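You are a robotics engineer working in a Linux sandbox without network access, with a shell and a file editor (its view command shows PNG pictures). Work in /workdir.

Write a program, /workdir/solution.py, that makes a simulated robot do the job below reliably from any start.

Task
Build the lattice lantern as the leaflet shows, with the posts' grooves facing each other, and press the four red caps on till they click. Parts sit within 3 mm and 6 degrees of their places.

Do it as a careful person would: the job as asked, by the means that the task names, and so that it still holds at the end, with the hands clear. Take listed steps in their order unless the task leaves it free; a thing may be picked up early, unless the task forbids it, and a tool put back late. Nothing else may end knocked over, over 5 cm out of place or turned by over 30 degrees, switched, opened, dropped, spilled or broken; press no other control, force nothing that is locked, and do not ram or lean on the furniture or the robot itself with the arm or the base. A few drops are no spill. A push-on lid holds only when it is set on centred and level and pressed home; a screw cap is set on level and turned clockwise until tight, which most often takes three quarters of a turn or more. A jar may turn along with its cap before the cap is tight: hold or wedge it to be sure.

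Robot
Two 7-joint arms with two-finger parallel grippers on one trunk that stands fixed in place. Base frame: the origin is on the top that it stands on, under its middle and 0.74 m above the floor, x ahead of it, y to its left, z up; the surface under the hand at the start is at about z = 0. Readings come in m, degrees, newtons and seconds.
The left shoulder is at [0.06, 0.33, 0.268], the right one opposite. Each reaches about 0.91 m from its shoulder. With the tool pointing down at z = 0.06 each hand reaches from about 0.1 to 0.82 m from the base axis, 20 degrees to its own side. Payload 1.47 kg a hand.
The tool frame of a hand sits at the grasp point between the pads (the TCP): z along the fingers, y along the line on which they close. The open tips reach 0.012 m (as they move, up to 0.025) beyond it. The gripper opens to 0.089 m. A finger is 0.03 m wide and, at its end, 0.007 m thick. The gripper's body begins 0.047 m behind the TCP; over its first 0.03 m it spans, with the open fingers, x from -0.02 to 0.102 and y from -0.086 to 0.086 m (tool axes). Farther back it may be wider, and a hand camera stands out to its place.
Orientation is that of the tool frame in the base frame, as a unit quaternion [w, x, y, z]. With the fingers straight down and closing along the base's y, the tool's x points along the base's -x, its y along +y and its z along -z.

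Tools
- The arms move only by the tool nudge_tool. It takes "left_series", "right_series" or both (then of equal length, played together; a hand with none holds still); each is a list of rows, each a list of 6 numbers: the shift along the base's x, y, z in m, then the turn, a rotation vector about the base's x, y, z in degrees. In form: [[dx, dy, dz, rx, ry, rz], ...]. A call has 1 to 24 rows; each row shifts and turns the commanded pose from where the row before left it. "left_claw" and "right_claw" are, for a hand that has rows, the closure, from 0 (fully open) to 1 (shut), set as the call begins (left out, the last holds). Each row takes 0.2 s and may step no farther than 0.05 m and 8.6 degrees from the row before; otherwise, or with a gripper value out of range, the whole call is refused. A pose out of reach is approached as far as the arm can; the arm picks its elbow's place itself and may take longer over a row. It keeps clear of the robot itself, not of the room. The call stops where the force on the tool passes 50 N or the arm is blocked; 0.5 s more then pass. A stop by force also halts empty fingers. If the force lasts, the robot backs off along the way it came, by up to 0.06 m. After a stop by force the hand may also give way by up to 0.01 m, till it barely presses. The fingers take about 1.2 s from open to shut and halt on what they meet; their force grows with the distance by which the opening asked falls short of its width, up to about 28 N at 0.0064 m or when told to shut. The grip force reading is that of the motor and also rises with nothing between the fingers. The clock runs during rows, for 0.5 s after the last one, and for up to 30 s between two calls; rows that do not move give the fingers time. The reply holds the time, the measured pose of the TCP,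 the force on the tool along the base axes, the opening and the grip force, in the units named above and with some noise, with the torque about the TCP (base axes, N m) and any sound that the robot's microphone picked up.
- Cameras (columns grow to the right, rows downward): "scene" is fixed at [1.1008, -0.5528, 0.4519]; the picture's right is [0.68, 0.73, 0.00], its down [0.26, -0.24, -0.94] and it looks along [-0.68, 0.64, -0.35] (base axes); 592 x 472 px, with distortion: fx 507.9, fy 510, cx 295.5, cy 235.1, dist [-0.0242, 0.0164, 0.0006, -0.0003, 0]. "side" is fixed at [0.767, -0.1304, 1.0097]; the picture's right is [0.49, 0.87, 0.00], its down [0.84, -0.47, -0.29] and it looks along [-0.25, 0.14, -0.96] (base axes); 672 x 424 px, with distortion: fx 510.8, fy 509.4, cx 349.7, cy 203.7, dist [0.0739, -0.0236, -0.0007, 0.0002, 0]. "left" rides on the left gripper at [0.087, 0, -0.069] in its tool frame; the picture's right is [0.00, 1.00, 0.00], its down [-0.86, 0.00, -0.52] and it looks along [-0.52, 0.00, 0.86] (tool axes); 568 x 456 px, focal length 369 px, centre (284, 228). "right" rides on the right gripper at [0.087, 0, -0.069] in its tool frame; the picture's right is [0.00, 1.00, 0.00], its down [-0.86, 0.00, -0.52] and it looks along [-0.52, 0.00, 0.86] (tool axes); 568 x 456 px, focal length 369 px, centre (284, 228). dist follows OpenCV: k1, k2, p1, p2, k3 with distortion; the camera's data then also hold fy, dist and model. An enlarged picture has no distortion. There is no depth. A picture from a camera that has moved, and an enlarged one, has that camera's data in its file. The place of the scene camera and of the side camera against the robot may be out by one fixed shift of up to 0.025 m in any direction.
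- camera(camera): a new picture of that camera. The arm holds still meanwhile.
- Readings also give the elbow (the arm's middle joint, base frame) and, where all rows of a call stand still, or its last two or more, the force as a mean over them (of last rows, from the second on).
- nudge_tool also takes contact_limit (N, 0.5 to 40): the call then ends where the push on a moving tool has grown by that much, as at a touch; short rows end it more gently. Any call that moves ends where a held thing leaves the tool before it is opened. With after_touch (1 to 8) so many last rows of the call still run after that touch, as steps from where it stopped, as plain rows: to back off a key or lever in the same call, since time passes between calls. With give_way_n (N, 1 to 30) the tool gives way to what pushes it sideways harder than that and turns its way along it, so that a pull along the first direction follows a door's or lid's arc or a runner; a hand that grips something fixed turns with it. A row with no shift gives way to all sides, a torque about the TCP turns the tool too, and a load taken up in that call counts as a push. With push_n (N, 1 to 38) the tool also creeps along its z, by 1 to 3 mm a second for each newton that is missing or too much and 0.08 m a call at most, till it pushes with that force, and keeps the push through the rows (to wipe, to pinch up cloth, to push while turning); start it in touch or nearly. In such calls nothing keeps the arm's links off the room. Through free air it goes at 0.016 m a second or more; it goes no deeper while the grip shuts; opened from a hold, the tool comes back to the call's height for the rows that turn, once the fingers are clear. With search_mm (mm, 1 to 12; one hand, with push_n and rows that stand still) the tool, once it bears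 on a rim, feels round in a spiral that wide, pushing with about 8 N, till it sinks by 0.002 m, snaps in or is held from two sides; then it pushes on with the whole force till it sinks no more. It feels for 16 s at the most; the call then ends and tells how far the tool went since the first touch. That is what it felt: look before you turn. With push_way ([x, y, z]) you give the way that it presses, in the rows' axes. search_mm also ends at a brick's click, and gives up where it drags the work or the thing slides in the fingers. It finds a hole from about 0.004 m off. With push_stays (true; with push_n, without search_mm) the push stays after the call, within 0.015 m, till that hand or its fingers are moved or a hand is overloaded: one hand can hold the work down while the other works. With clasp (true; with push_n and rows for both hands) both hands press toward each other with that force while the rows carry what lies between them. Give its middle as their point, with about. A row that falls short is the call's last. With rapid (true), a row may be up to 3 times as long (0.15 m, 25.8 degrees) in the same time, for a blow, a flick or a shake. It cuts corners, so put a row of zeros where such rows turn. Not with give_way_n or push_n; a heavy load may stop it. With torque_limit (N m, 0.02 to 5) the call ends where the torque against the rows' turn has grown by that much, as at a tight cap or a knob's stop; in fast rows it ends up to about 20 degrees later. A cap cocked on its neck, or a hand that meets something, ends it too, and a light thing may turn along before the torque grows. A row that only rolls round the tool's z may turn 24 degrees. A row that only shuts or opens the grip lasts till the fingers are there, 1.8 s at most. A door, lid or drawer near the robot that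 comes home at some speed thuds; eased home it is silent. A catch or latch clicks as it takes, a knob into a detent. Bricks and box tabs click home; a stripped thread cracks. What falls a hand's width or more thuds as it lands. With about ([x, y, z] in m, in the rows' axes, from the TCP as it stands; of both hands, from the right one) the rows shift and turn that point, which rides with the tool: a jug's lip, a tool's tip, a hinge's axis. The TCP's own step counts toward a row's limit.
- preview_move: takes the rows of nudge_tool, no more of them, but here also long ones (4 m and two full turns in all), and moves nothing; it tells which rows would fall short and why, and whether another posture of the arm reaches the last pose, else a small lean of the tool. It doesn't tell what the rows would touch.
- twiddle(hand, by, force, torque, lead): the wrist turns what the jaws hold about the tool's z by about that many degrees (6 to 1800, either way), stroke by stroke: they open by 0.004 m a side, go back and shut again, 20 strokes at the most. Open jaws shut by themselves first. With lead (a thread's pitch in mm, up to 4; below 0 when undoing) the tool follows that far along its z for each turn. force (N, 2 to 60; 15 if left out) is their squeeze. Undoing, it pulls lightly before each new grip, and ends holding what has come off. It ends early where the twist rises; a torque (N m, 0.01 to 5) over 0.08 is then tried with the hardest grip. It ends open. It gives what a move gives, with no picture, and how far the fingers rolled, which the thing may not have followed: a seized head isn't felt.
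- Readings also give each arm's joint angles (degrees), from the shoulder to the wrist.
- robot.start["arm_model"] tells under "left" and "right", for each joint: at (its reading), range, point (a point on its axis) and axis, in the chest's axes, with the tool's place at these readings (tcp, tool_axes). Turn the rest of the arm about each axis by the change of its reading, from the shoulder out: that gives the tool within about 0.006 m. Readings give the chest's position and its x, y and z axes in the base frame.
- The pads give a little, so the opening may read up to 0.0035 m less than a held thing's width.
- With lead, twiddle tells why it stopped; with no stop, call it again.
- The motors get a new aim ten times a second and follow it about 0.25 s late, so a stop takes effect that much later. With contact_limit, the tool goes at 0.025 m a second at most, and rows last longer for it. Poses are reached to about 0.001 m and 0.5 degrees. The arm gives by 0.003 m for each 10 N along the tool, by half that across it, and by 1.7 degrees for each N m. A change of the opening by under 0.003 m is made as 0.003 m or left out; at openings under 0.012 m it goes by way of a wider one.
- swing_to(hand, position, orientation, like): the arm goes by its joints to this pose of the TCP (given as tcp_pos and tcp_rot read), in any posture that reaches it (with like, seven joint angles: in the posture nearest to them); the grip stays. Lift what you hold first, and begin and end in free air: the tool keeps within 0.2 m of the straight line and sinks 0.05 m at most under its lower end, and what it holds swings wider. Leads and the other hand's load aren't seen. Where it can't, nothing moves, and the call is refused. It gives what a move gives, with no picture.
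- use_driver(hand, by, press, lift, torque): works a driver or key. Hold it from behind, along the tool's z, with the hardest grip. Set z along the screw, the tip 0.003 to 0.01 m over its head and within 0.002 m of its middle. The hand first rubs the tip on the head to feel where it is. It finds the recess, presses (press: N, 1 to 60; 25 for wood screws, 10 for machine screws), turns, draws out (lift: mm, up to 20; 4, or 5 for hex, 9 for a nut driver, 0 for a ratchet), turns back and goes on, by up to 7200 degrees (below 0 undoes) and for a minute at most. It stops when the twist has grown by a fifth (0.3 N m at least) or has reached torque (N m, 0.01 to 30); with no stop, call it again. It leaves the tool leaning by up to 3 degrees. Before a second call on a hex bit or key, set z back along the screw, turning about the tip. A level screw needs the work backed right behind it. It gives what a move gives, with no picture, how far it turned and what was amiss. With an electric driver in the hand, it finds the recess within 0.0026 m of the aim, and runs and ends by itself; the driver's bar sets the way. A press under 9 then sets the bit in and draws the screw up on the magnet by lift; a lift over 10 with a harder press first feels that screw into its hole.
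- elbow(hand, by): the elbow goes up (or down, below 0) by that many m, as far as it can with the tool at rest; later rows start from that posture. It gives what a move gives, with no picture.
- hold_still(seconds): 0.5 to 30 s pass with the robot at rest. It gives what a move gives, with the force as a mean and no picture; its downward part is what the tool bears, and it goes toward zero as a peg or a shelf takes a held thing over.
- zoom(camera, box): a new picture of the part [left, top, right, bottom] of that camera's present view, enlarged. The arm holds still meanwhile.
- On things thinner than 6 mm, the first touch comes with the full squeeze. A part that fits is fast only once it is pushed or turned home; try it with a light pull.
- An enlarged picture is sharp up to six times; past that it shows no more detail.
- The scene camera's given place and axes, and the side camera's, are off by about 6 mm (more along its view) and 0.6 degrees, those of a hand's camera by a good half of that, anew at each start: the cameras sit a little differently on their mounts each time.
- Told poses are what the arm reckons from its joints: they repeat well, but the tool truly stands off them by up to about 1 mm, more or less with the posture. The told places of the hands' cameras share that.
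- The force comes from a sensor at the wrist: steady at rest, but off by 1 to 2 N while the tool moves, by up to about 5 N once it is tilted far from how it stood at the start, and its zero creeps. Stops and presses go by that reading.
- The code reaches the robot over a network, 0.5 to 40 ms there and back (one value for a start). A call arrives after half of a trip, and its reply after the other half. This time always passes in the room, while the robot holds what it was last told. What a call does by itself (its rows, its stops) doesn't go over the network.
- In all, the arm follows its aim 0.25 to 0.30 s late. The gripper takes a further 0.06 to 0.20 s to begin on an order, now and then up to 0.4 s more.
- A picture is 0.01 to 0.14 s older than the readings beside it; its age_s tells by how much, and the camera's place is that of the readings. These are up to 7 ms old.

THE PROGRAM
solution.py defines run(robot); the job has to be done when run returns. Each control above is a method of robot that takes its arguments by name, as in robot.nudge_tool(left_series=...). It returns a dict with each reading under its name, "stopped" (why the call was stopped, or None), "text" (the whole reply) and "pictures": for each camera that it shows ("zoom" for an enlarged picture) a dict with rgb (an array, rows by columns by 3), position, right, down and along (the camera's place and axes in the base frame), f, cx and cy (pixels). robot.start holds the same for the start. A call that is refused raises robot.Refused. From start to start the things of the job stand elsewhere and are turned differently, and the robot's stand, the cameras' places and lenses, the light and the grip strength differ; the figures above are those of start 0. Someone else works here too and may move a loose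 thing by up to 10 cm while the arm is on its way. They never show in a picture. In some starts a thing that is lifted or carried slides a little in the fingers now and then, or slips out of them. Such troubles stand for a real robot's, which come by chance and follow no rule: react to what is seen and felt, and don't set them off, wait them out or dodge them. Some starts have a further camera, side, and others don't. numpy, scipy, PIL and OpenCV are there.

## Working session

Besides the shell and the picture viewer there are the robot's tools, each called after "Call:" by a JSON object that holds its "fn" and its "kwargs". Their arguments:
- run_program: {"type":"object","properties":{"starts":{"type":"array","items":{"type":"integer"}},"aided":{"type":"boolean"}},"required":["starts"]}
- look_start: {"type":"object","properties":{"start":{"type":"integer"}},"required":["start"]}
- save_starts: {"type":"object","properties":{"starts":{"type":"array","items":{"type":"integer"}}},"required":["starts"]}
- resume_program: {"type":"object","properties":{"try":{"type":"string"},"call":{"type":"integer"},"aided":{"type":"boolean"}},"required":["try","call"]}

Start 0 reads:
time_s: 0.0
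left_tcp_pos: [0.4012, 0.2309, 0.2812]
left_tcp_rot: [0.001, 0.0, 1.0, 0.001]
left_contact_force: [0.0, 0.0, 0.0]
left_moment: [0.0, 0.0, 0.0]
left_width: 0.0889
left_grip_force: 0.0
left_joint angles: [81.0, -41.6, -49.0, 129.6, -30.5, 81.9, -135.0]
left_elbow: [0.073, 0.5031, 0.51]
right_tcp_pos: [0.4547, -0.0872, 0.2806]
right_tcp_rot: [-0.001, 0.001, 1.0, 0.001]
right_contact_force: [0.0, 0.0, 0.0]
right_moment: [0.0, 0.0, 0.0]
right_width: 0.0889
right_grip_force: 0.0
right_joint angles: [26.1, -2.8, 5.4, 111.4, 0.4, 71.4, -148.6]
right_elbow: [0.0919, -0.309, 0.5629]
chest position: [0.0001, -0.0, 0.2682]
chest axes: [[1.0, -0.0002, 0.0], [0.0002, 1.0, 0.0], [0.0, 0.0, 1.0]]
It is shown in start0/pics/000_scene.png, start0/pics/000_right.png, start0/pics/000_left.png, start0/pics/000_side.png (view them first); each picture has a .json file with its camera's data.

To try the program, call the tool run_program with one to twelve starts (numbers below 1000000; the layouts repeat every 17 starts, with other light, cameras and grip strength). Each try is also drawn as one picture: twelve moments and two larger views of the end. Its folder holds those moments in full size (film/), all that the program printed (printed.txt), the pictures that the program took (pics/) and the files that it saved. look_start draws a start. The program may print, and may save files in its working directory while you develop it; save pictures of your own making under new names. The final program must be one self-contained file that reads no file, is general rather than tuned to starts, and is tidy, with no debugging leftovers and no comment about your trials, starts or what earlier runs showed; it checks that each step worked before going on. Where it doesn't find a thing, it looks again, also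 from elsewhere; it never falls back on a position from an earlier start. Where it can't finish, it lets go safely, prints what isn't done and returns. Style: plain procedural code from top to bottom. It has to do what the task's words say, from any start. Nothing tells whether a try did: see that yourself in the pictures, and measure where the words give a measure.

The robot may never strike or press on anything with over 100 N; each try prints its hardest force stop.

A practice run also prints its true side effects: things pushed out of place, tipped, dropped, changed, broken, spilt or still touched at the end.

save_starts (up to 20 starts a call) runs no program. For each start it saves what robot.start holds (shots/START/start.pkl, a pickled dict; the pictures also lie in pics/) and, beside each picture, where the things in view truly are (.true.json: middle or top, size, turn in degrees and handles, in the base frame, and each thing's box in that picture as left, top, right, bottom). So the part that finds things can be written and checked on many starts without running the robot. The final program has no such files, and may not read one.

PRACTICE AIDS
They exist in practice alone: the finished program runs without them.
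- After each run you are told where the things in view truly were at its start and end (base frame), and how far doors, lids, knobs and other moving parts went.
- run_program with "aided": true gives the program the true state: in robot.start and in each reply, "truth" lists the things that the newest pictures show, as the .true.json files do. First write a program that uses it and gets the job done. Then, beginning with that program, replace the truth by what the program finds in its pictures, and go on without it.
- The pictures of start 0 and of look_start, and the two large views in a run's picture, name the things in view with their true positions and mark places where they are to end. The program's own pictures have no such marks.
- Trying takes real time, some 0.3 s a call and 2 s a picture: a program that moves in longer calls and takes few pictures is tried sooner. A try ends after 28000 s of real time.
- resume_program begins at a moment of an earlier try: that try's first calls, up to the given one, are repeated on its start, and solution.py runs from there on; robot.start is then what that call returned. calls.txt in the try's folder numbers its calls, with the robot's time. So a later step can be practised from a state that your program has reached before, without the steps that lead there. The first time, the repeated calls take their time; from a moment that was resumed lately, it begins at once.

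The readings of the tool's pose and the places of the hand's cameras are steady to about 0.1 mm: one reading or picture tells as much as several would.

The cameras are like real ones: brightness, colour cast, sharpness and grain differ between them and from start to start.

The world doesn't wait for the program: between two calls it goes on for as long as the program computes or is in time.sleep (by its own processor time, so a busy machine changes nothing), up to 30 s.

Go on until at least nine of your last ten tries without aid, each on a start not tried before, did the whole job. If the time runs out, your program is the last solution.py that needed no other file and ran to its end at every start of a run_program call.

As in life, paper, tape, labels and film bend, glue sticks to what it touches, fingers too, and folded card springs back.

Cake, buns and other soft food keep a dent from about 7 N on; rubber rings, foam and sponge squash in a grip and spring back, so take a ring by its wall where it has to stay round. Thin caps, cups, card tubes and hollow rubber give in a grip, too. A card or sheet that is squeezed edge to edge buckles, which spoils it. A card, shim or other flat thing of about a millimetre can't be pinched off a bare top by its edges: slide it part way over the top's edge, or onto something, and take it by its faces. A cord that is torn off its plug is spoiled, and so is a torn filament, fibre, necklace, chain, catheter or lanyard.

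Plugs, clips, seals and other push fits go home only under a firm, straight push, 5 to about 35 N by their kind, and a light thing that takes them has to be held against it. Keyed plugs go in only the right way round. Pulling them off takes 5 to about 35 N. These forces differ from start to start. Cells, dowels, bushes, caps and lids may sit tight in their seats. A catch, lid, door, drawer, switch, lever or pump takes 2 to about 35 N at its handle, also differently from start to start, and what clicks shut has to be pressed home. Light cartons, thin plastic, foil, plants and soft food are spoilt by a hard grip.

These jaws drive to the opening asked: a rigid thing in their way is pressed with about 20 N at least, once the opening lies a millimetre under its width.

```bash
cd /workdir; ls -laR . | head -60; cat start0/pics/*.json; nproc; free -g; python3 -V; pip list 2>/dev/null
```

```text
.:
total 16
drwxr-xr-x  4 agent agent 4096 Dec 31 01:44 .
drwxr-xr-x 22 root  root  4096 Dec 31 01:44 ..
drwxr-xr-x  2 agent agent 4096 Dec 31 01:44 pics
drwxr-xr-x  3 agent agent 4096 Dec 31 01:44 start0

./pics:
total 8
drwxr-xr-x 2 agent agent 4096 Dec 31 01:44 .
drwxr-xr-x 4 agent agent 4096 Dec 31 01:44 ..

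./start0:
total 12
drwxr-xr-x 3 agent agent 4096 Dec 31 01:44 .
drwxr-xr-x 4 agent agent 4096 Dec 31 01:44 ..
drwxr-xr-x 2 agent agent 4096 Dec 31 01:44 pics

./start0/pics:
total 1668
drwxr-xr-x 2 agent agent   4096 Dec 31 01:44 .
drwxr-xr-x 3 agent agent   4096 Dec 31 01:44 ..
-rw-r--r-- 1 agent agent    195 Jan  1  1970 000_left.json
-rw-r--r-- 1 agent agent 329631 Jan  1  1970 000_left.png
-rw-r--r-- 1 agent agent    195 Jan  1  1970 000_right.json
-rw-r--r-- 1 agent agent 377955 Jan  1  1970 000_right.png
-rw-r--r-- 1 agent agent    277 Jan  1  1970 000_scene.json
-rw-r--r-- 1 agent agent 481786 Jan  1  1970 000_scene.png
-rw-r--r-- 1 agent agent    275 Jan  1  1970 000_side.json
-rw-r--r-- 1 agent agent 486879 Jan  1  1970 000_side.png
{"position": [0.3136, 0.2308, 0.3495], "right": [-0.0007, 1.0, 0.0006], "down": [0.8553, 0.0003, 0.5182], "along": [0.5182, 0.0008, -0.8553], "f": 369.1, "cx": 284.0, "cy": 228.0, "age_s": 0.037}{"position": [0.3676, -0.0862, 0.3496], "right": [0.0003, 1.0, 0.0009], "down": [0.8567, -0.0007, 0.5159], "along": [0.5159, 0.0006, -0.8567], "f": 369.1, "cx": 284.0, "cy": 228.0, "age_s": 0.02}{"position": [1.1008, -0.5528, 0.4519], "right": [0.6834, 0.7301, 0.0], "down": [0.2557, -0.2394, -0.9366], "along": [-0.6838, 0.6401, -0.3503], "f": 507.9, "cx": 295.5, "cy": 235.1, "fy": 510.0, "dist": [-0.0242, 0.0164, 0.0006, -0.0003, 0], "model": "radial", "age_s": 0.036}{"position": [0.767, -0.1304, 1.0097], "right": [0.4868, 0.8735, 0.0], "down": [0.8358, -0.4658, -0.2906], "along": [-0.2538, 0.1415, -0.9569], "f": 510.8, "cx": 349.7, "cy": 203.7, "fy": 509.4, "dist": [0.0739, -0.0236, -0.0007, 0.0002, 0], "model": "radial", "age_s": 0.04}2
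               total        used        free      shared  buff/cache   available
Mem:               3           0           3           0           0           3
Swap:              0           0           0
Python 3.13.15
```

View /workdir/start0/pics/000_scene.png

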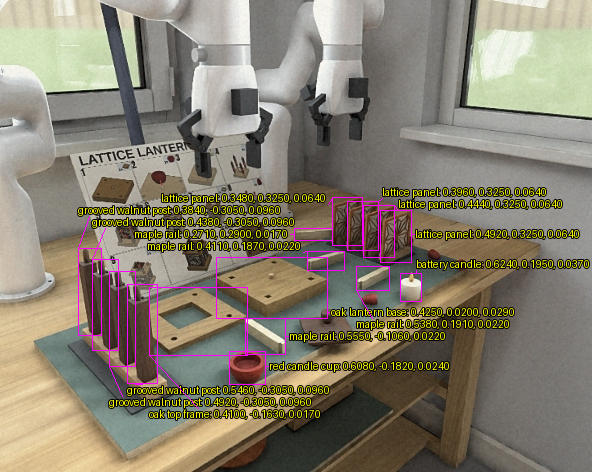

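View /workdir/start0/pics/000_right.png

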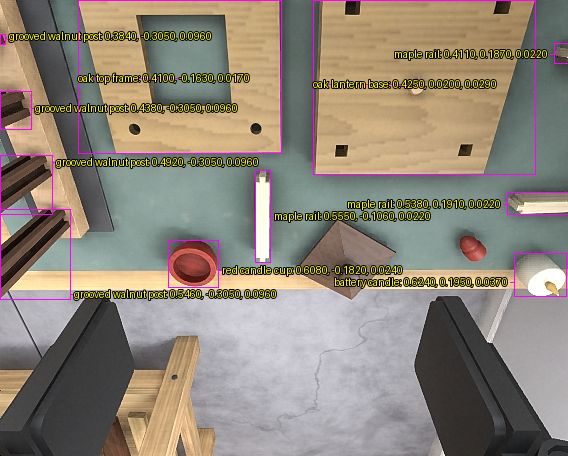

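View /workdir/start0/pics/000_left.png

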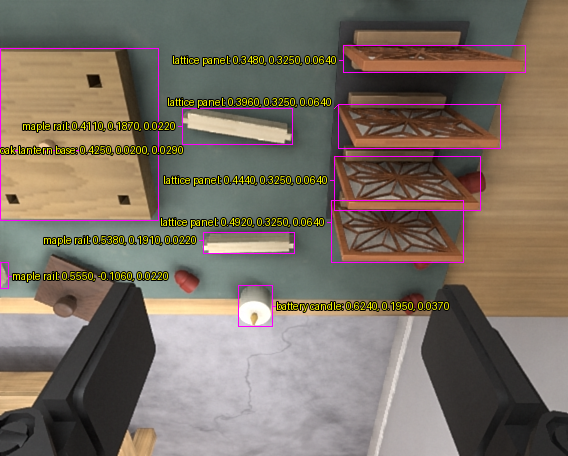

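View /workdir/start0/pics/000_side.png

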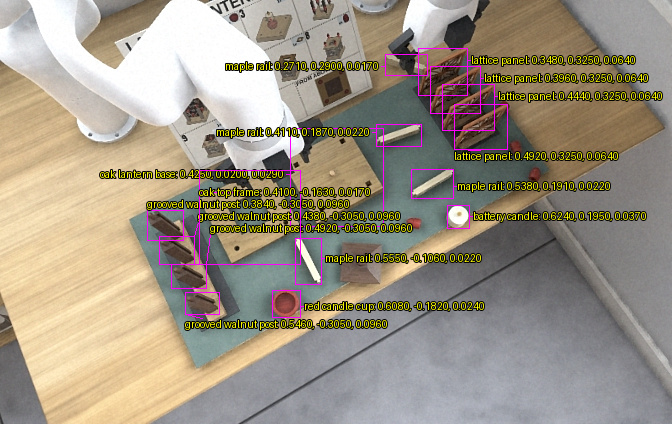

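Call:
{"fn": "save_starts", "kwargs": {"starts": [0,1,2,3,4,5,6,7,8,9,10,11,12,13,14,15,16]}}

```text
shots/0: start.pkl, pics/000_scene.true.json, pics/000_right.true.json, pics/000_left.true.json, pics/000_side.true.json
shots/1: start.pkl, pics/000_scene.true.json, pics/000_right.true.json, pics/000_left.true.json, pics/000_side.true.json
shots/2: start.pkl, pics/000_scene.true.json, pics/000_right.true.json, pics/000_left.true.json, pics/000_side.true.json
shots/3: start.pkl, pics/000_scene.true.json, pics/000_right.true.json, pics/000_left.true.json, pics/000_side.true.json
shots/4: start.pkl, pics/000_scene.true.json, pics/000_right.true.json, pics/000_left.true.json, pics/000_side.true.json
shots/5: start.pkl, pics/000_scene.true.json, pics/000_right.true.json, pics/000_left.true.json, pics/000_side.true.json
shots/6: start.pkl, pics/000_scene.true.json, pics/000_right.true.json, pics/000_left.true.json, pics/000_side.true.json
shots/7: start.pkl, pics/000_scene.true.json, pics/000_right.true.json, pics/000_left.true.json, pics/000_side.true.json
shots/8: start.pkl, pics/000_scene.true.json, pics/000_right.true.json, pics/000_left.true.json, pics/000_side.true.json
shots/9: start.pkl, pics/000_scene.true.json, pics/000_right.true.json, pics/000_left.true.json, pics/000_side.true.json
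shots/10: start.pkl, pics/000_scene.true.json, pics/000_right.true.json, pics/000_left.true.json, pics/000_side.true.json
shots/11: start.pkl, pics/000_scene.true.json, pics/000_right.true.json, pics/000_left.true.json, pics/000_side.true.json
shots/12: start.pkl, pics/000_scene.true.json, pics/000_right.true.json, pics/000_left.true.json, pics/000_side.true.json
shots/13: start.pkl, pics/000_scene.true.json, pics/000_right.true.json, pics/000_left.true.json, pics/000_side.true.json
shots/14: start.pkl, pics/000_scene.true.json, pics/000_right.true.json, pics/000_left.true.json, pics/000_side.true.json
shots/15: start.pkl, pics/000_scene.true.json, pics/000_right.true.json, pics/000_left.true.json, pics/000_side.true.json
shots/16: start.pkl, pics/000_scene.true.json, pics/000_right.true.json, pics/000_left.true.json, pics/000_side.true.json
```

```bash
cd /workdir; ls -R shots | head -40; cat shots/0/pics/*scene*.true.json; python3 -c "
import numpy, scipy, cv2, PIL; print(numpy.__version__, scipy.__version__, cv2.__version__, PIL.__version__)"; which gcc cc g++
```

```text
shots:
0
1
10
11
12
13
14
15
16
2
3
4
5
6
7
8
9

shots/0:
pics
start.pkl

shots/0/pics:
000_left.json
000_left.png
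000_left.true.json
000_right.json
000_right.png
000_right.true.json
000_scene.json
000_scene.png
000_scene.true.json
000_side.json
000_side.png
000_side.true.json

shots/1:
pics
start.pkl
{"time_s": 0.0, "things": [{"name": "oak lantern base", "centre": [0.425, 0.02, 0.029], "size": [0.152, 0.152, 0.034], "yaw": 90.0, "tilt": 0, "foot_top_z": [0.012, 0.046], "box": [216, 257, 327, 318]}, {"name": "red candle cup", "centre": [0.608, -0.182, 0.024], "size": [0.051, 0.051, 0.024], "yaw": 73.0, "tilt": 0, "foot_top_z": [0.012, 0.036], "box": [229, 351, 265, 384]}, {"name": "battery candle", "centre": [0.624, 0.195, 0.037], "size": [0.038, 0.038, 0.049], "yaw": 99.0, "tilt": 0, "foot_top_z": [0.012, 0.061], "box": [400, 273, 421, 301]}, {"name": "grooved walnut post", "centre": [0.546, -0.305, 0.096], "size": [0.02, 0.02, 0.158], "yaw": 90.0, "tilt": 0, "foot_top_z": [0.017, 0.175], "box": [127, 284, 157, 383]}, {"name": "lattice panel", "centre": [0.492, 0.325, 0.064], "size": [0.097, 0.006, 0.097], "yaw": 90.0, "tilt": 0, "foot_top_z": [0.016, 0.113], "box": [380, 210, 411, 262]}, {"name": "maple rail", "centre": [0.271, 0.29, 0.017], "size": [0.097, 0.013, 0.02], "yaw": -146.0, "tilt": 10, "foot_top_z": [-0.001, 0.035], "box": [294, 228, 332, 240]}, {"name": "grooved walnut post", "centre": [0.492, -0.305, 0.096], "size": [0.02, 0.02, 0.158], "yaw": 90.0, "tilt": 0, "foot_top_z": [0.017, 0.175], "box": [109, 271, 135, 366]}, {"name": "lattice panel", "centre": [0.444, 0.325, 0.064], "size": [0.097, 0.006, 0.097], "yaw": 90.0, "tilt": 0, "foot_top_z": [0.016, 0.113], "box": [363, 205, 394, 257]}, {"name": "maple rail", "centre": [0.411, 0.187, 0.022], "size": [0.097, 0.013, 0.02], "yaw": 81.0, "tilt": 0, "foot_top_z": [0.012, 0.032], "box": [307, 251, 344, 270]}, {"name": "grooved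 walnut post", "centre": [0.438, -0.305, 0.096], "size": [0.02, 0.02, 0.158], "yaw": 90.0, "tilt": 0, "foot_top_z": [0.017, 0.175], "box": [92, 259, 118, 350]}, {"name": "lattice panel", "centre": [0.396, 0.325, 0.064], "size": [0.097, 0.006, 0.097], "yaw": 90.0, "tilt": 0, "foot_top_z": [0.016, 0.113], "box": [347, 201, 378, 250]}, {"name": "maple rail", "centre": [0.555, -0.106, 0.022], "size": [0.097, 0.013, 0.02], "yaw": 178.0, "tilt": 0, "foot_top_z": [0.012, 0.032], "box": [245, 318, 285, 354]}, {"name": "grooved walnut post", "centre": [0.384, -0.305, 0.096], "size": [0.02, 0.02, 0.158], "yaw": 90.0, "tilt": 0, "foot_top_z": [0.017, 0.175], "box": [78, 248, 101, 335]}, {"name": "lattice panel", "centre": [0.348, 0.325, 0.064], "size": [0.097, 0.006, 0.097], "yaw": 90.0, "tilt": 0, "foot_top_z": [0.016, 0.113], "box": [332, 197, 362, 245]}, {"name": "maple rail", "centre": [0.538, 0.191, 0.022], "size": [0.097, 0.013, 0.02], "yaw": 92.0, "tilt": 0, "foot_top_z": [0.012, 0.032], "box": [356, 266, 389, 290]}, {"name": "oak top frame", "centre": [0.41, -0.163, 0.017], "size": [0.152, 0.152, 0.01], "yaw": 90.0, "tilt": 0, "foot_top_z": [0.012, 0.022], "box": [149, 287, 247, 355]}]}2.3.5 1.16.1 4.12.0 12.3.0which: no gcc in (/usr/local/sbin:/usr/local/bin:/usr/sbin:/usr/bin:/sbin:/bin)
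which: no cc in (/usr/local/sbin:/usr/local/bin:/usr/sbin:/usr/bin:/sbin:/bin)
which: no g++ in (/usr/local/sbin:/usr/local/bin:/usr/sbin:/usr/bin:/sbin:/bin)
```

```bash
cd /workdir; mkdir -p v; cat > /tmp/m.py <<'E'
import json,glob,pickle,numpy as np
from PIL import Image
for s in range(17):
    seen={}
    for f in glob.glob(f'shots/{s}/pics/*.true.json'):
        d=json.load(open(f))
        for t in d['things']:
            seen[(t['name'],tuple(t['centre']))]=t
    st=pickle.load(open(f'shots/{s}/start.pkl','rb'))
    print(s, st['left_tcp_pos'], st['right_tcp_pos'], st['pictures']['scene']['position'])
    if s<4:
      for k in sorted(seen): t=seen[k]; print('   ',k,t['size'],t['yaw'],t['tilt'],t['foot_top_z'],{a:b for a,b in t.items() if a not in('name','centre','size','yaw','tilt','foot_top_z','box')})
print({k:(v if k!='pictures' else {c:{a:b for a,b in p.items() if a!='rgb'} for c,p in v.items()}) for k,v in st.items()})
for cam in ['scene','side']:
  for j,rng in enumerate([range(0,9),range(9,17)]):
    ims=[Image.open(f'shots/{s}/pics/000_{cam}.png') for s in rng]
    W=max(i.width for i in ims);H=max(i.height for i in ims)
    M=Image.new('RGB',(W*3,H*3))
    for k,i in enumerate(ims): M.paste(i,(k%3*W,k//3*H))
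    M.save(f'v/{cam}{j}.png')
E
python3 /tmp/m.py
```

```text
0 [0.4012, 0.2309, 0.2812] [0.4547, -0.0872, 0.2806] [ 1.1008 -0.5528  0.4519]
    ('battery candle', (0.624, 0.195, 0.037)) [0.038, 0.038, 0.049] 99.0 0 [0.012, 0.061] {}
    ('grooved walnut post', (0.384, -0.305, 0.096)) [0.02, 0.02, 0.158] 90.0 0 [0.017, 0.175] {}
    ('grooved walnut post', (0.438, -0.305, 0.096)) [0.02, 0.02, 0.158] 90.0 0 [0.017, 0.175] {}
    ('grooved walnut post', (0.492, -0.305, 0.096)) [0.02, 0.02, 0.158] 90.0 0 [0.017, 0.175] {}
    ('grooved walnut post', (0.546, -0.305, 0.096)) [0.02, 0.02, 0.158] 90.0 0 [0.017, 0.175] {}
    ('lattice panel', (0.348, 0.325, 0.064)) [0.097, 0.006, 0.097] 90.0 0 [0.016, 0.113] {}
    ('lattice panel', (0.396, 0.325, 0.064)) [0.097, 0.006, 0.097] 90.0 0 [0.016, 0.113] {}
    ('lattice panel', (0.444, 0.325, 0.064)) [0.097, 0.006, 0.097] 90.0 0 [0.016, 0.113] {}
    ('lattice panel', (0.492, 0.325, 0.064)) [0.097, 0.006, 0.097] 90.0 0 [0.016, 0.113] {}
    ('maple rail', (0.271, 0.29, 0.017)) [0.097, 0.013, 0.02] -146.0 10 [-0.001, 0.035] {}
    ('maple rail', (0.411, 0.187, 0.022)) [0.097, 0.013, 0.02] 81.0 0 [0.012, 0.032] {}
    ('maple rail', (0.538, 0.191, 0.022)) [0.097, 0.013, 0.02] 92.0 0 [0.012, 0.032] {}
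    ('maple rail', (0.555, -0.106, 0.022)) [0.097, 0.013, 0.02] 178.0 0 [0.012, 0.032] {}
    ('oak lantern base', (0.425, 0.02, 0.029)) [0.152, 0.152, 0.034] 90.0 0 [0.012, 0.046] {}
    ('oak top frame', (0.41, -0.163, 0.017)) [0.152, 0.152, 0.01] 90.0 0 [0.012, 0.022] {}
    ('red candle cup', (0.608, -0.182, 0.024)) [0.051, 0.051, 0.024] 73.0 0 [0.012, 0.036] {}
1 [0.3961, 0.2395, 0.2852] [0.434, -0.3301, 0.2851] [1.0767 0.6066 0.4918]
    ('battery candle', (0.579, 0.143, 0.037)) [0.038, 0.038, 0.049] -99.0 0 [0.012, 0.061] {}
    ('grooved walnut post', (0.384, -0.305, 0.096)) [0.02, 0.02, 0.158] 90.0 0 [0.017, 0.175] {}
    ('grooved walnut post', (0.438, -0.305, 0.096)) [0.02, 0.02, 0.158] 90.0 0 [0.017, 0.175] {}
    ('grooved walnut post', (0.492, -0.305, 0.096)) [0.02, 0.02, 0.158] 90.0 0 [0.017, 0.175] {}
    ('grooved walnut post', (0.546, -0.305, 0.096)) [0.02, 0.02, 0.158] 90.0 0 [0.017, 0.175] {}
    ('lattice panel', (0.348, 0.325, 0.064)) [0.097, 0.006, 0.097] 90.0 0 [0.016, 0.113] {}
    ('lattice panel', (0.396, 0.325, 0.064)) [0.097, 0.006, 0.097] 90.0 0 [0.016, 0.113] {}
    ('lattice panel', (0.444, 0.325, 0.064)) [0.097, 0.006, 0.097] 90.0 0 [0.016, 0.113] {}
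    ('lattice panel', (0.492, 0.325, 0.064)) [0.097, 0.006, 0.097] 90.0 0 [0.016, 0.113] {}
    ('maple rail', (0.32, 0.162, 0.022)) [0.097, 0.013, 0.02] -137.0 0 [0.012, 0.032] {}
    ('maple rail', (0.404, 0.21, 0.022)) [0.097, 0.013, 0.02] -105.0 0 [0.012, 0.032] {}
    ('maple rail', (0.444, 0.185, 0.022)) [0.097, 0.013, 0.02] 90.0 0 [0.012, 0.032] {}
    ('maple rail', (0.492, 0.185, 0.022)) [0.097, 0.013, 0.02] 90.0 0 [0.012, 0.032] {}
    ('oak lantern base', (0.425, 0.02, 0.029)) [0.152, 0.152, 0.034] 90.0 0 [0.012, 0.046] {}
    ('oak top frame', (0.41, -0.163, 0.017)) [0.152, 0.152, 0.01] 90.0 0 [0.012, 0.022] {}
    ('red candle cup', (0.623, -0.314, 0.024)) [0.051, 0.051, 0.024] -145.0 0 [0.012, 0.036] {}
2 [0.4702, 0.3334, 0.2586] [0.4335, -0.3296, 0.2582] [ 1.0658 -0.6308  0.3437]
    ('battery candle', (0.617, 0.13, 0.037)) [0.038, 0.038, 0.049] -128.0 0 [0.012, 0.061] {}
    ('grooved walnut post', (0.384, -0.305, 0.096)) [0.02, 0.02, 0.158] 90.0 0 [0.017, 0.175] {}
    ('grooved walnut post', (0.438, -0.305, 0.096)) [0.02, 0.02, 0.158] 90.0 0 [0.017, 0.175] {}
    ('grooved walnut post', (0.492, -0.305, 0.096)) [0.02, 0.02, 0.158] 90.0 0 [0.017, 0.175] {}
    ('grooved walnut post', (0.546, -0.305, 0.096)) [0.02, 0.02, 0.158] 90.0 0 [0.017, 0.175] {}
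    ('lattice panel', (0.348, 0.325, 0.064)) [0.097, 0.006, 0.097] 90.0 0 [0.016, 0.113] {}
    ('lattice panel', (0.396, 0.325, 0.064)) [0.097, 0.006, 0.097] 90.0 0 [0.016, 0.113] {}
    ('lattice panel', (0.444, 0.325, 0.064)) [0.097, 0.006, 0.097] 90.0 0 [0.016, 0.113] {}
    ('lattice panel', (0.492, 0.325, 0.064)) [0.097, 0.006, 0.097] 90.0 0 [0.016, 0.113] {}
    ('maple rail', (0.304, 0.2, 0.022)) [0.097, 0.013, 0.02] 105.0 0 [0.012, 0.032] {}
    ('maple rail', (0.379, 0.202, 0.022)) [0.097, 0.013, 0.02] -62.0 0 [0.012, 0.032] {}
    ('maple rail', (0.452, 0.21, 0.022)) [0.097, 0.013, 0.02] -79.0 0 [0.012, 0.032] {}
    ('maple rail', (0.519, 0.176, 0.022)) [0.097, 0.013, 0.02] -79.0 0 [0.012, 0.032] {}
    ('oak lantern base', (0.425, 0.02, 0.029)) [0.152, 0.152, 0.034] 90.0 0 [0.012, 0.046] {}
    ('oak top frame', (0.41, -0.163, 0.017)) [0.152, 0.152, 0.01] 90.0 0 [0.012, 0.022] {}
    ('red candle cup', (0.622, -0.301, 0.024)) [0.051, 0.051, 0.024] -87.0 0 [0.012, 0.036] {}
3 [0.3429, 0.1884, 0.3448] [0.3852, -0.0699, 0.3612] [ 1.3107 -0.8864  0.4485]
    ('battery candle', (0.625, -0.252, 0.037)) [0.038, 0.038, 0.049] 106.0 0 [0.012, 0.061] {}
    ('grooved walnut post', (0.384, -0.305, 0.096)) [0.02, 0.02, 0.158] 90.0 0 [0.017, 0.175] {}
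    ('grooved walnut post', (0.438, -0.305, 0.096)) [0.02, 0.02, 0.158] 90.0 0 [0.017, 0.175] {}
    ('grooved walnut post', (0.492, -0.305, 0.096)) [0.02, 0.02, 0.158] 90.0 0 [0.017, 0.175] {}
    ('grooved walnut post', (0.546, -0.305, 0.096)) [0.02, 0.02, 0.158] 90.0 0 [0.017, 0.175] {}
    ('lattice panel', (0.348, 0.325, 0.064)) [0.097, 0.006, 0.097] 90.0 0 [0.016, 0.113] {}
    ('lattice panel', (0.396, 0.325, 0.064)) [0.097, 0.006, 0.097] 90.0 0 [0.016, 0.113] {}
    ('lattice panel', (0.444, 0.325, 0.064)) [0.097, 0.006, 0.097] 90.0 0 [0.016, 0.113] {}
    ('lattice panel', (0.492, 0.325, 0.064)) [0.097, 0.006, 0.097] 90.0 0 [0.016, 0.113] {}
    ('maple rail', (0.264, 0.318, 0.01)) [0.097, 0.013, 0.02] 132.0 0 [0.0, 0.02] {}
    ('maple rail', (0.307, 0.068, 0.022)) [0.097, 0.013, 0.02] -73.0 0 [0.012, 0.032] {}
    ('maple rail', (0.457, 0.419, 0.022)) [0.097, 0.013, 0.02] -4.0 0 [0.012, 0.032] {}
    ('maple rail', (0.464, 0.2, 0.022)) [0.097, 0.013, 0.02] -173.0 0 [0.012, 0.032] {}
    ('oak lantern base', (0.425, 0.02, 0.029)) [0.152, 0.152, 0.034] 90.0 0 [0.012, 0.046] {}
    ('oak top frame', (0.41, -0.163, 0.017)) [0.152, 0.152, 0.01] 90.0 0 [0.012, 0.022] {}
    ('red candle cup', (0.626, -0.08, 0.024)) [0.051, 0.051, 0.024] 0.0 0 [0.012, 0.036] {}
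4 [0.3742, 0.272, 0.3465] [0.3833, -0.0793, 0.3185] [ 1.0828 -0.6303  0.3247]
5 [0.3431, 0.1882, 0.3638] [0.6652, -0.33, 0.2159] [ 0.1315 -0.6831  0.5277]
6 [0.391, 0.2476, 0.2779] [0.3855, -0.0696, 0.3418] [ 1.0051 -0.6665  0.4515]
7 [0.3696, 0.1295, 0.3659] [0.4225, -0.1888, 0.2642] [ 1.0404 -0.6977  0.4887]
8 [0.442, 0.3113, 0.2562] [0.4338, -0.3305, 0.2558] [ 0.9529 -0.6198  0.5047]
9 [0.4019, 0.23, 0.3102] [0.3844, -0.0765, 0.3275] [ 1.0243 -0.6155  0.4152]
10 [0.4092, 0.2167, 0.2877] [0.4482, -0.1149, 0.2793] [1.1178 0.5746 0.433 ]
11 [0.3838, 0.2592, 0.3273] [0.3814, -0.0886, 0.2915] [ 0.828  -0.8294  0.456 ]
12 [0.4063, 0.3831, 0.2568] [0.4616, -0.0278, 0.2634] [ 1.0374 -0.4921  0.403 ]
13 [0.4096, 0.215, 0.3287] [0.5494, -0.3294, 0.3285] [ 0.967  -0.684   0.3785]
14 [0.5073, 0.3929, 0.3043] [0.3814, -0.0893, 0.3343] [ 0.9383 -0.7134  0.4049]
15 [0.3581, 0.389, 0.3437] [0.3894, 0.0435, 0.2974] [ 0.9402 -0.5148  0.4777]
16 [0.4082, 0.4991, 0.3632] [0.463, 0.0181, 0.3516] [ 0.8671 -0.5691  0.5073]
{'stopped': None, 'text': 'time_s: 0.0\nleft_tcp_pos: [0.4082, 0.4991, 0.3632]\nleft_tcp_rot: [0.002, 0.0, 1.0, 0.0]\nleft_contact_force: [0.0, 0.0, 0.0]\nleft_moment: [0.0, 0.0, 0.0]\nleft_width: 0.0888\nleft_grip_force: 0.1\nleft_joint angles: [-35.6, -17.6, 7.9, 112.5, 2.5, 84.8, 151.8]\nleft_elbow: [0.0329, 0.301, 0.563]\nright_tcp_pos: [0.463, 0.0181, 0.3516]\nright_tcp_rot: [0.001, 0.001, 1.0, 0.0]\nright_contact_force: [0.0, 0.0, 0.0]\nright_moment: [0.0, 0.0, 0.0]\nright_width: 0.0888\nright_grip_force: 0.2\nright_joint angles: [33.7, 11.5, 8.3, 82.6, -1.7, 85.9, -138.0]\nright_elbow: [0.1471, -0.263, 0.545]\nchest position: [0.0001, -0.0001, 0.2681]\nchest axes: [[1.0, -0.0002, 0.0], [0.0002, 1.0, 0.0], [0.0, 0.0, 1.0]]', 'time_s': 0.0, 'left_tcp_pos': [0.4082, 0.4991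, 0.3632], 'left_tcp_rot': [0.002, 0.0, 1.0, 0.0], 'left_contact_force': [0.0, 0.0, 0.0], 'left_moment': [0.0, 0.0, 0.0], 'left_width': 0.0888, 'left_grip_force': 0.1, 'left_joint angles': [-35.6, -17.6, 7.9, 112.5, 2.5, 84.8, 151.8], 'left_elbow': [0.0329, 0.301, 0.563], 'right_tcp_pos': [0.463, 0.0181, 0.3516], 'right_tcp_rot': [0.001, 0.001, 1.0, 0.0], 'right_contact_force': [0.0, 0.0, 0.0], 'right_moment': [0.0, 0.0, 0.0], 'right_width': 0.0888, 'right_grip_force': 0.2, 'right_joint angles': [33.7, 11.5, 8.3, 82.6, -1.7, 85.9, -138.0], 'right_elbow': [0.1471, -0.263, 0.545], 'chest position': [0.0001, -0.0001, 0.2681], 'chest axes': [[1.0, -0.0002, 0.0], [0.0002, 1.0, 0.0], [0.0, 0.0, 1.0]], 'pictures': {'scene': {'position': array([ 0.8671, -0.5691,  0.5073]), 'right': array([0.9273, 0.3743, 0.    ]), 'down': array([ 0.1517, -0.3759, -0.9142]), 'along': array([-0.3421,  0.8477, -0.4053]), 'f': 518.6, 'cx': 295.5, 'cy': 235.1, 'fy': 520.7, 'dist': array([-0.0242,  0.0164,  0.0006, -0.0003,  0.    ]), 'model': 'radial', 'age_s': 0.052}, 'right': {'position': array([0.377 , 0.0182, 0.4205]), 'right': array([0.0017, 1.    , 0.0013]), 'down': array([ 0.8547, -0.0021,  0.5191]), 'along': array([ 5.191e-01,  2.000e-04, -8.547e-01]), 'f': 369.1, 'cx': 284.0, 'cy': 228.0, 'age_s': 0.031}, 'left': {'position': array([0.3222, 0.4996, 0.4315]), 'right': array([-4.e-04,  1.e+00,  4.e-04]), 'down': array([8.541e-01, 1.000e-04, 5.200e-01]), 'along': array([ 5.200e-01,  6.000e-04, -8.541e-01]), 'f': 369.1, 'cx': 284.0, 'cy': 228.0, 'age_s': 0.047}, 'side': {'position': array([ 0.9733, -0.1169,  1.2979]), 'right': array([0.5674, 0.8234, 0.    ]), 'down': array([ 0.7431, -0.5121, -0.4307]), 'along': array([-0.3547,  0.2444, -0.9025]), 'f': 581.5, 'cx': 349.7, 'cy': 203.7, 'fy': 579.8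, 'dist': array([ 0.0739, -0.0236, -0.0007,  0.0002,  0.    ]), 'model': 'radial', 'age_s': 0.038}}, 'arm_model': {'left': {'at': [-35.55, -17.58, 7.9, 112.52, 2.47, 84.78, 151.81], 'range': [[-175.0, 175.0], [-116.0, 118.0], [-175.0, 175.0], [-3.0, 181.0], [-175.0, 175.0], [-95.0, 178.0], [-175.0, 175.0]], 'point': [[0.06, 0.33, 0.0], [0.06, 0.33, 0.0], [-0.012, 0.2785, 0.2793], [0.0325, 0.3015, 0.2951], [0.3407, 0.4632, 0.3418], [0.3407, 0.4632, 0.3418], [0.4079, 0.4992, 0.245]], 'axis': [[0.0, 0.0, -1.0], [-0.5814, 0.8136, 0.0], [0.2458, 0.1757, -0.9533], [-0.4693, 0.8821, 0.0415], [-0.8776, -0.4711, 0.0887], [-0.4731, 0.881, -0.0014], [-0.0027, 0.0001, 1.0]], 'slides': [False, False, False, False, False, False, False], 'tcp': [0.4083, 0.4992, 0.0952], 'tool_axes': [[-1.0, -0.0009, -0.0027], [-0.0009, 1.0, -0.0001], [0.0027, -0.0001, -1.0]]}, 'right': {'at': [33.75, 11.46, 8.26, 82.62, -1.68, 85.95, -137.97], 'range': [[-175.0, 175.0], [-116.0, 118.0], [-175.0, 175.0], [-3.0, 181.0], [-175.0, 175.0], [-95.0, 178.0], [-175.0, 175.0]], 'point': [[0.06, -0.33, 0.0], [0.06, -0.33, 0.0], [0.1084, -0.2976, 0.2872], [0.1466, -0.2631, 0.2769], [0.4061, -0.0327, 0.3305], [0.4061, -0.0327, 0.3305], [0.4628, 0.0182, 0.2336]], 'axis': [[0.0, 0.0, 1.0], [-0.5556, 0.8315, 0.0], [0.1652, 0.1104, 0.9801], [-0.6668, 0.7446, 0.0285], [0.7418, 0.667, -0.0691], [-0.6686, 0.7436, -0.0006], [0.0016, 0.0006, -1.0]], 'slides': [False, False, False, False, False, False, False], 'tcp': [0.463, 0.0182, 0.0838], 'tool_axes': [[-1.0, 0.0013, -0.0016], [0.0013, 1.0, 0.0006], [0.0016, 0.0006, -1.0]]}}}
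```

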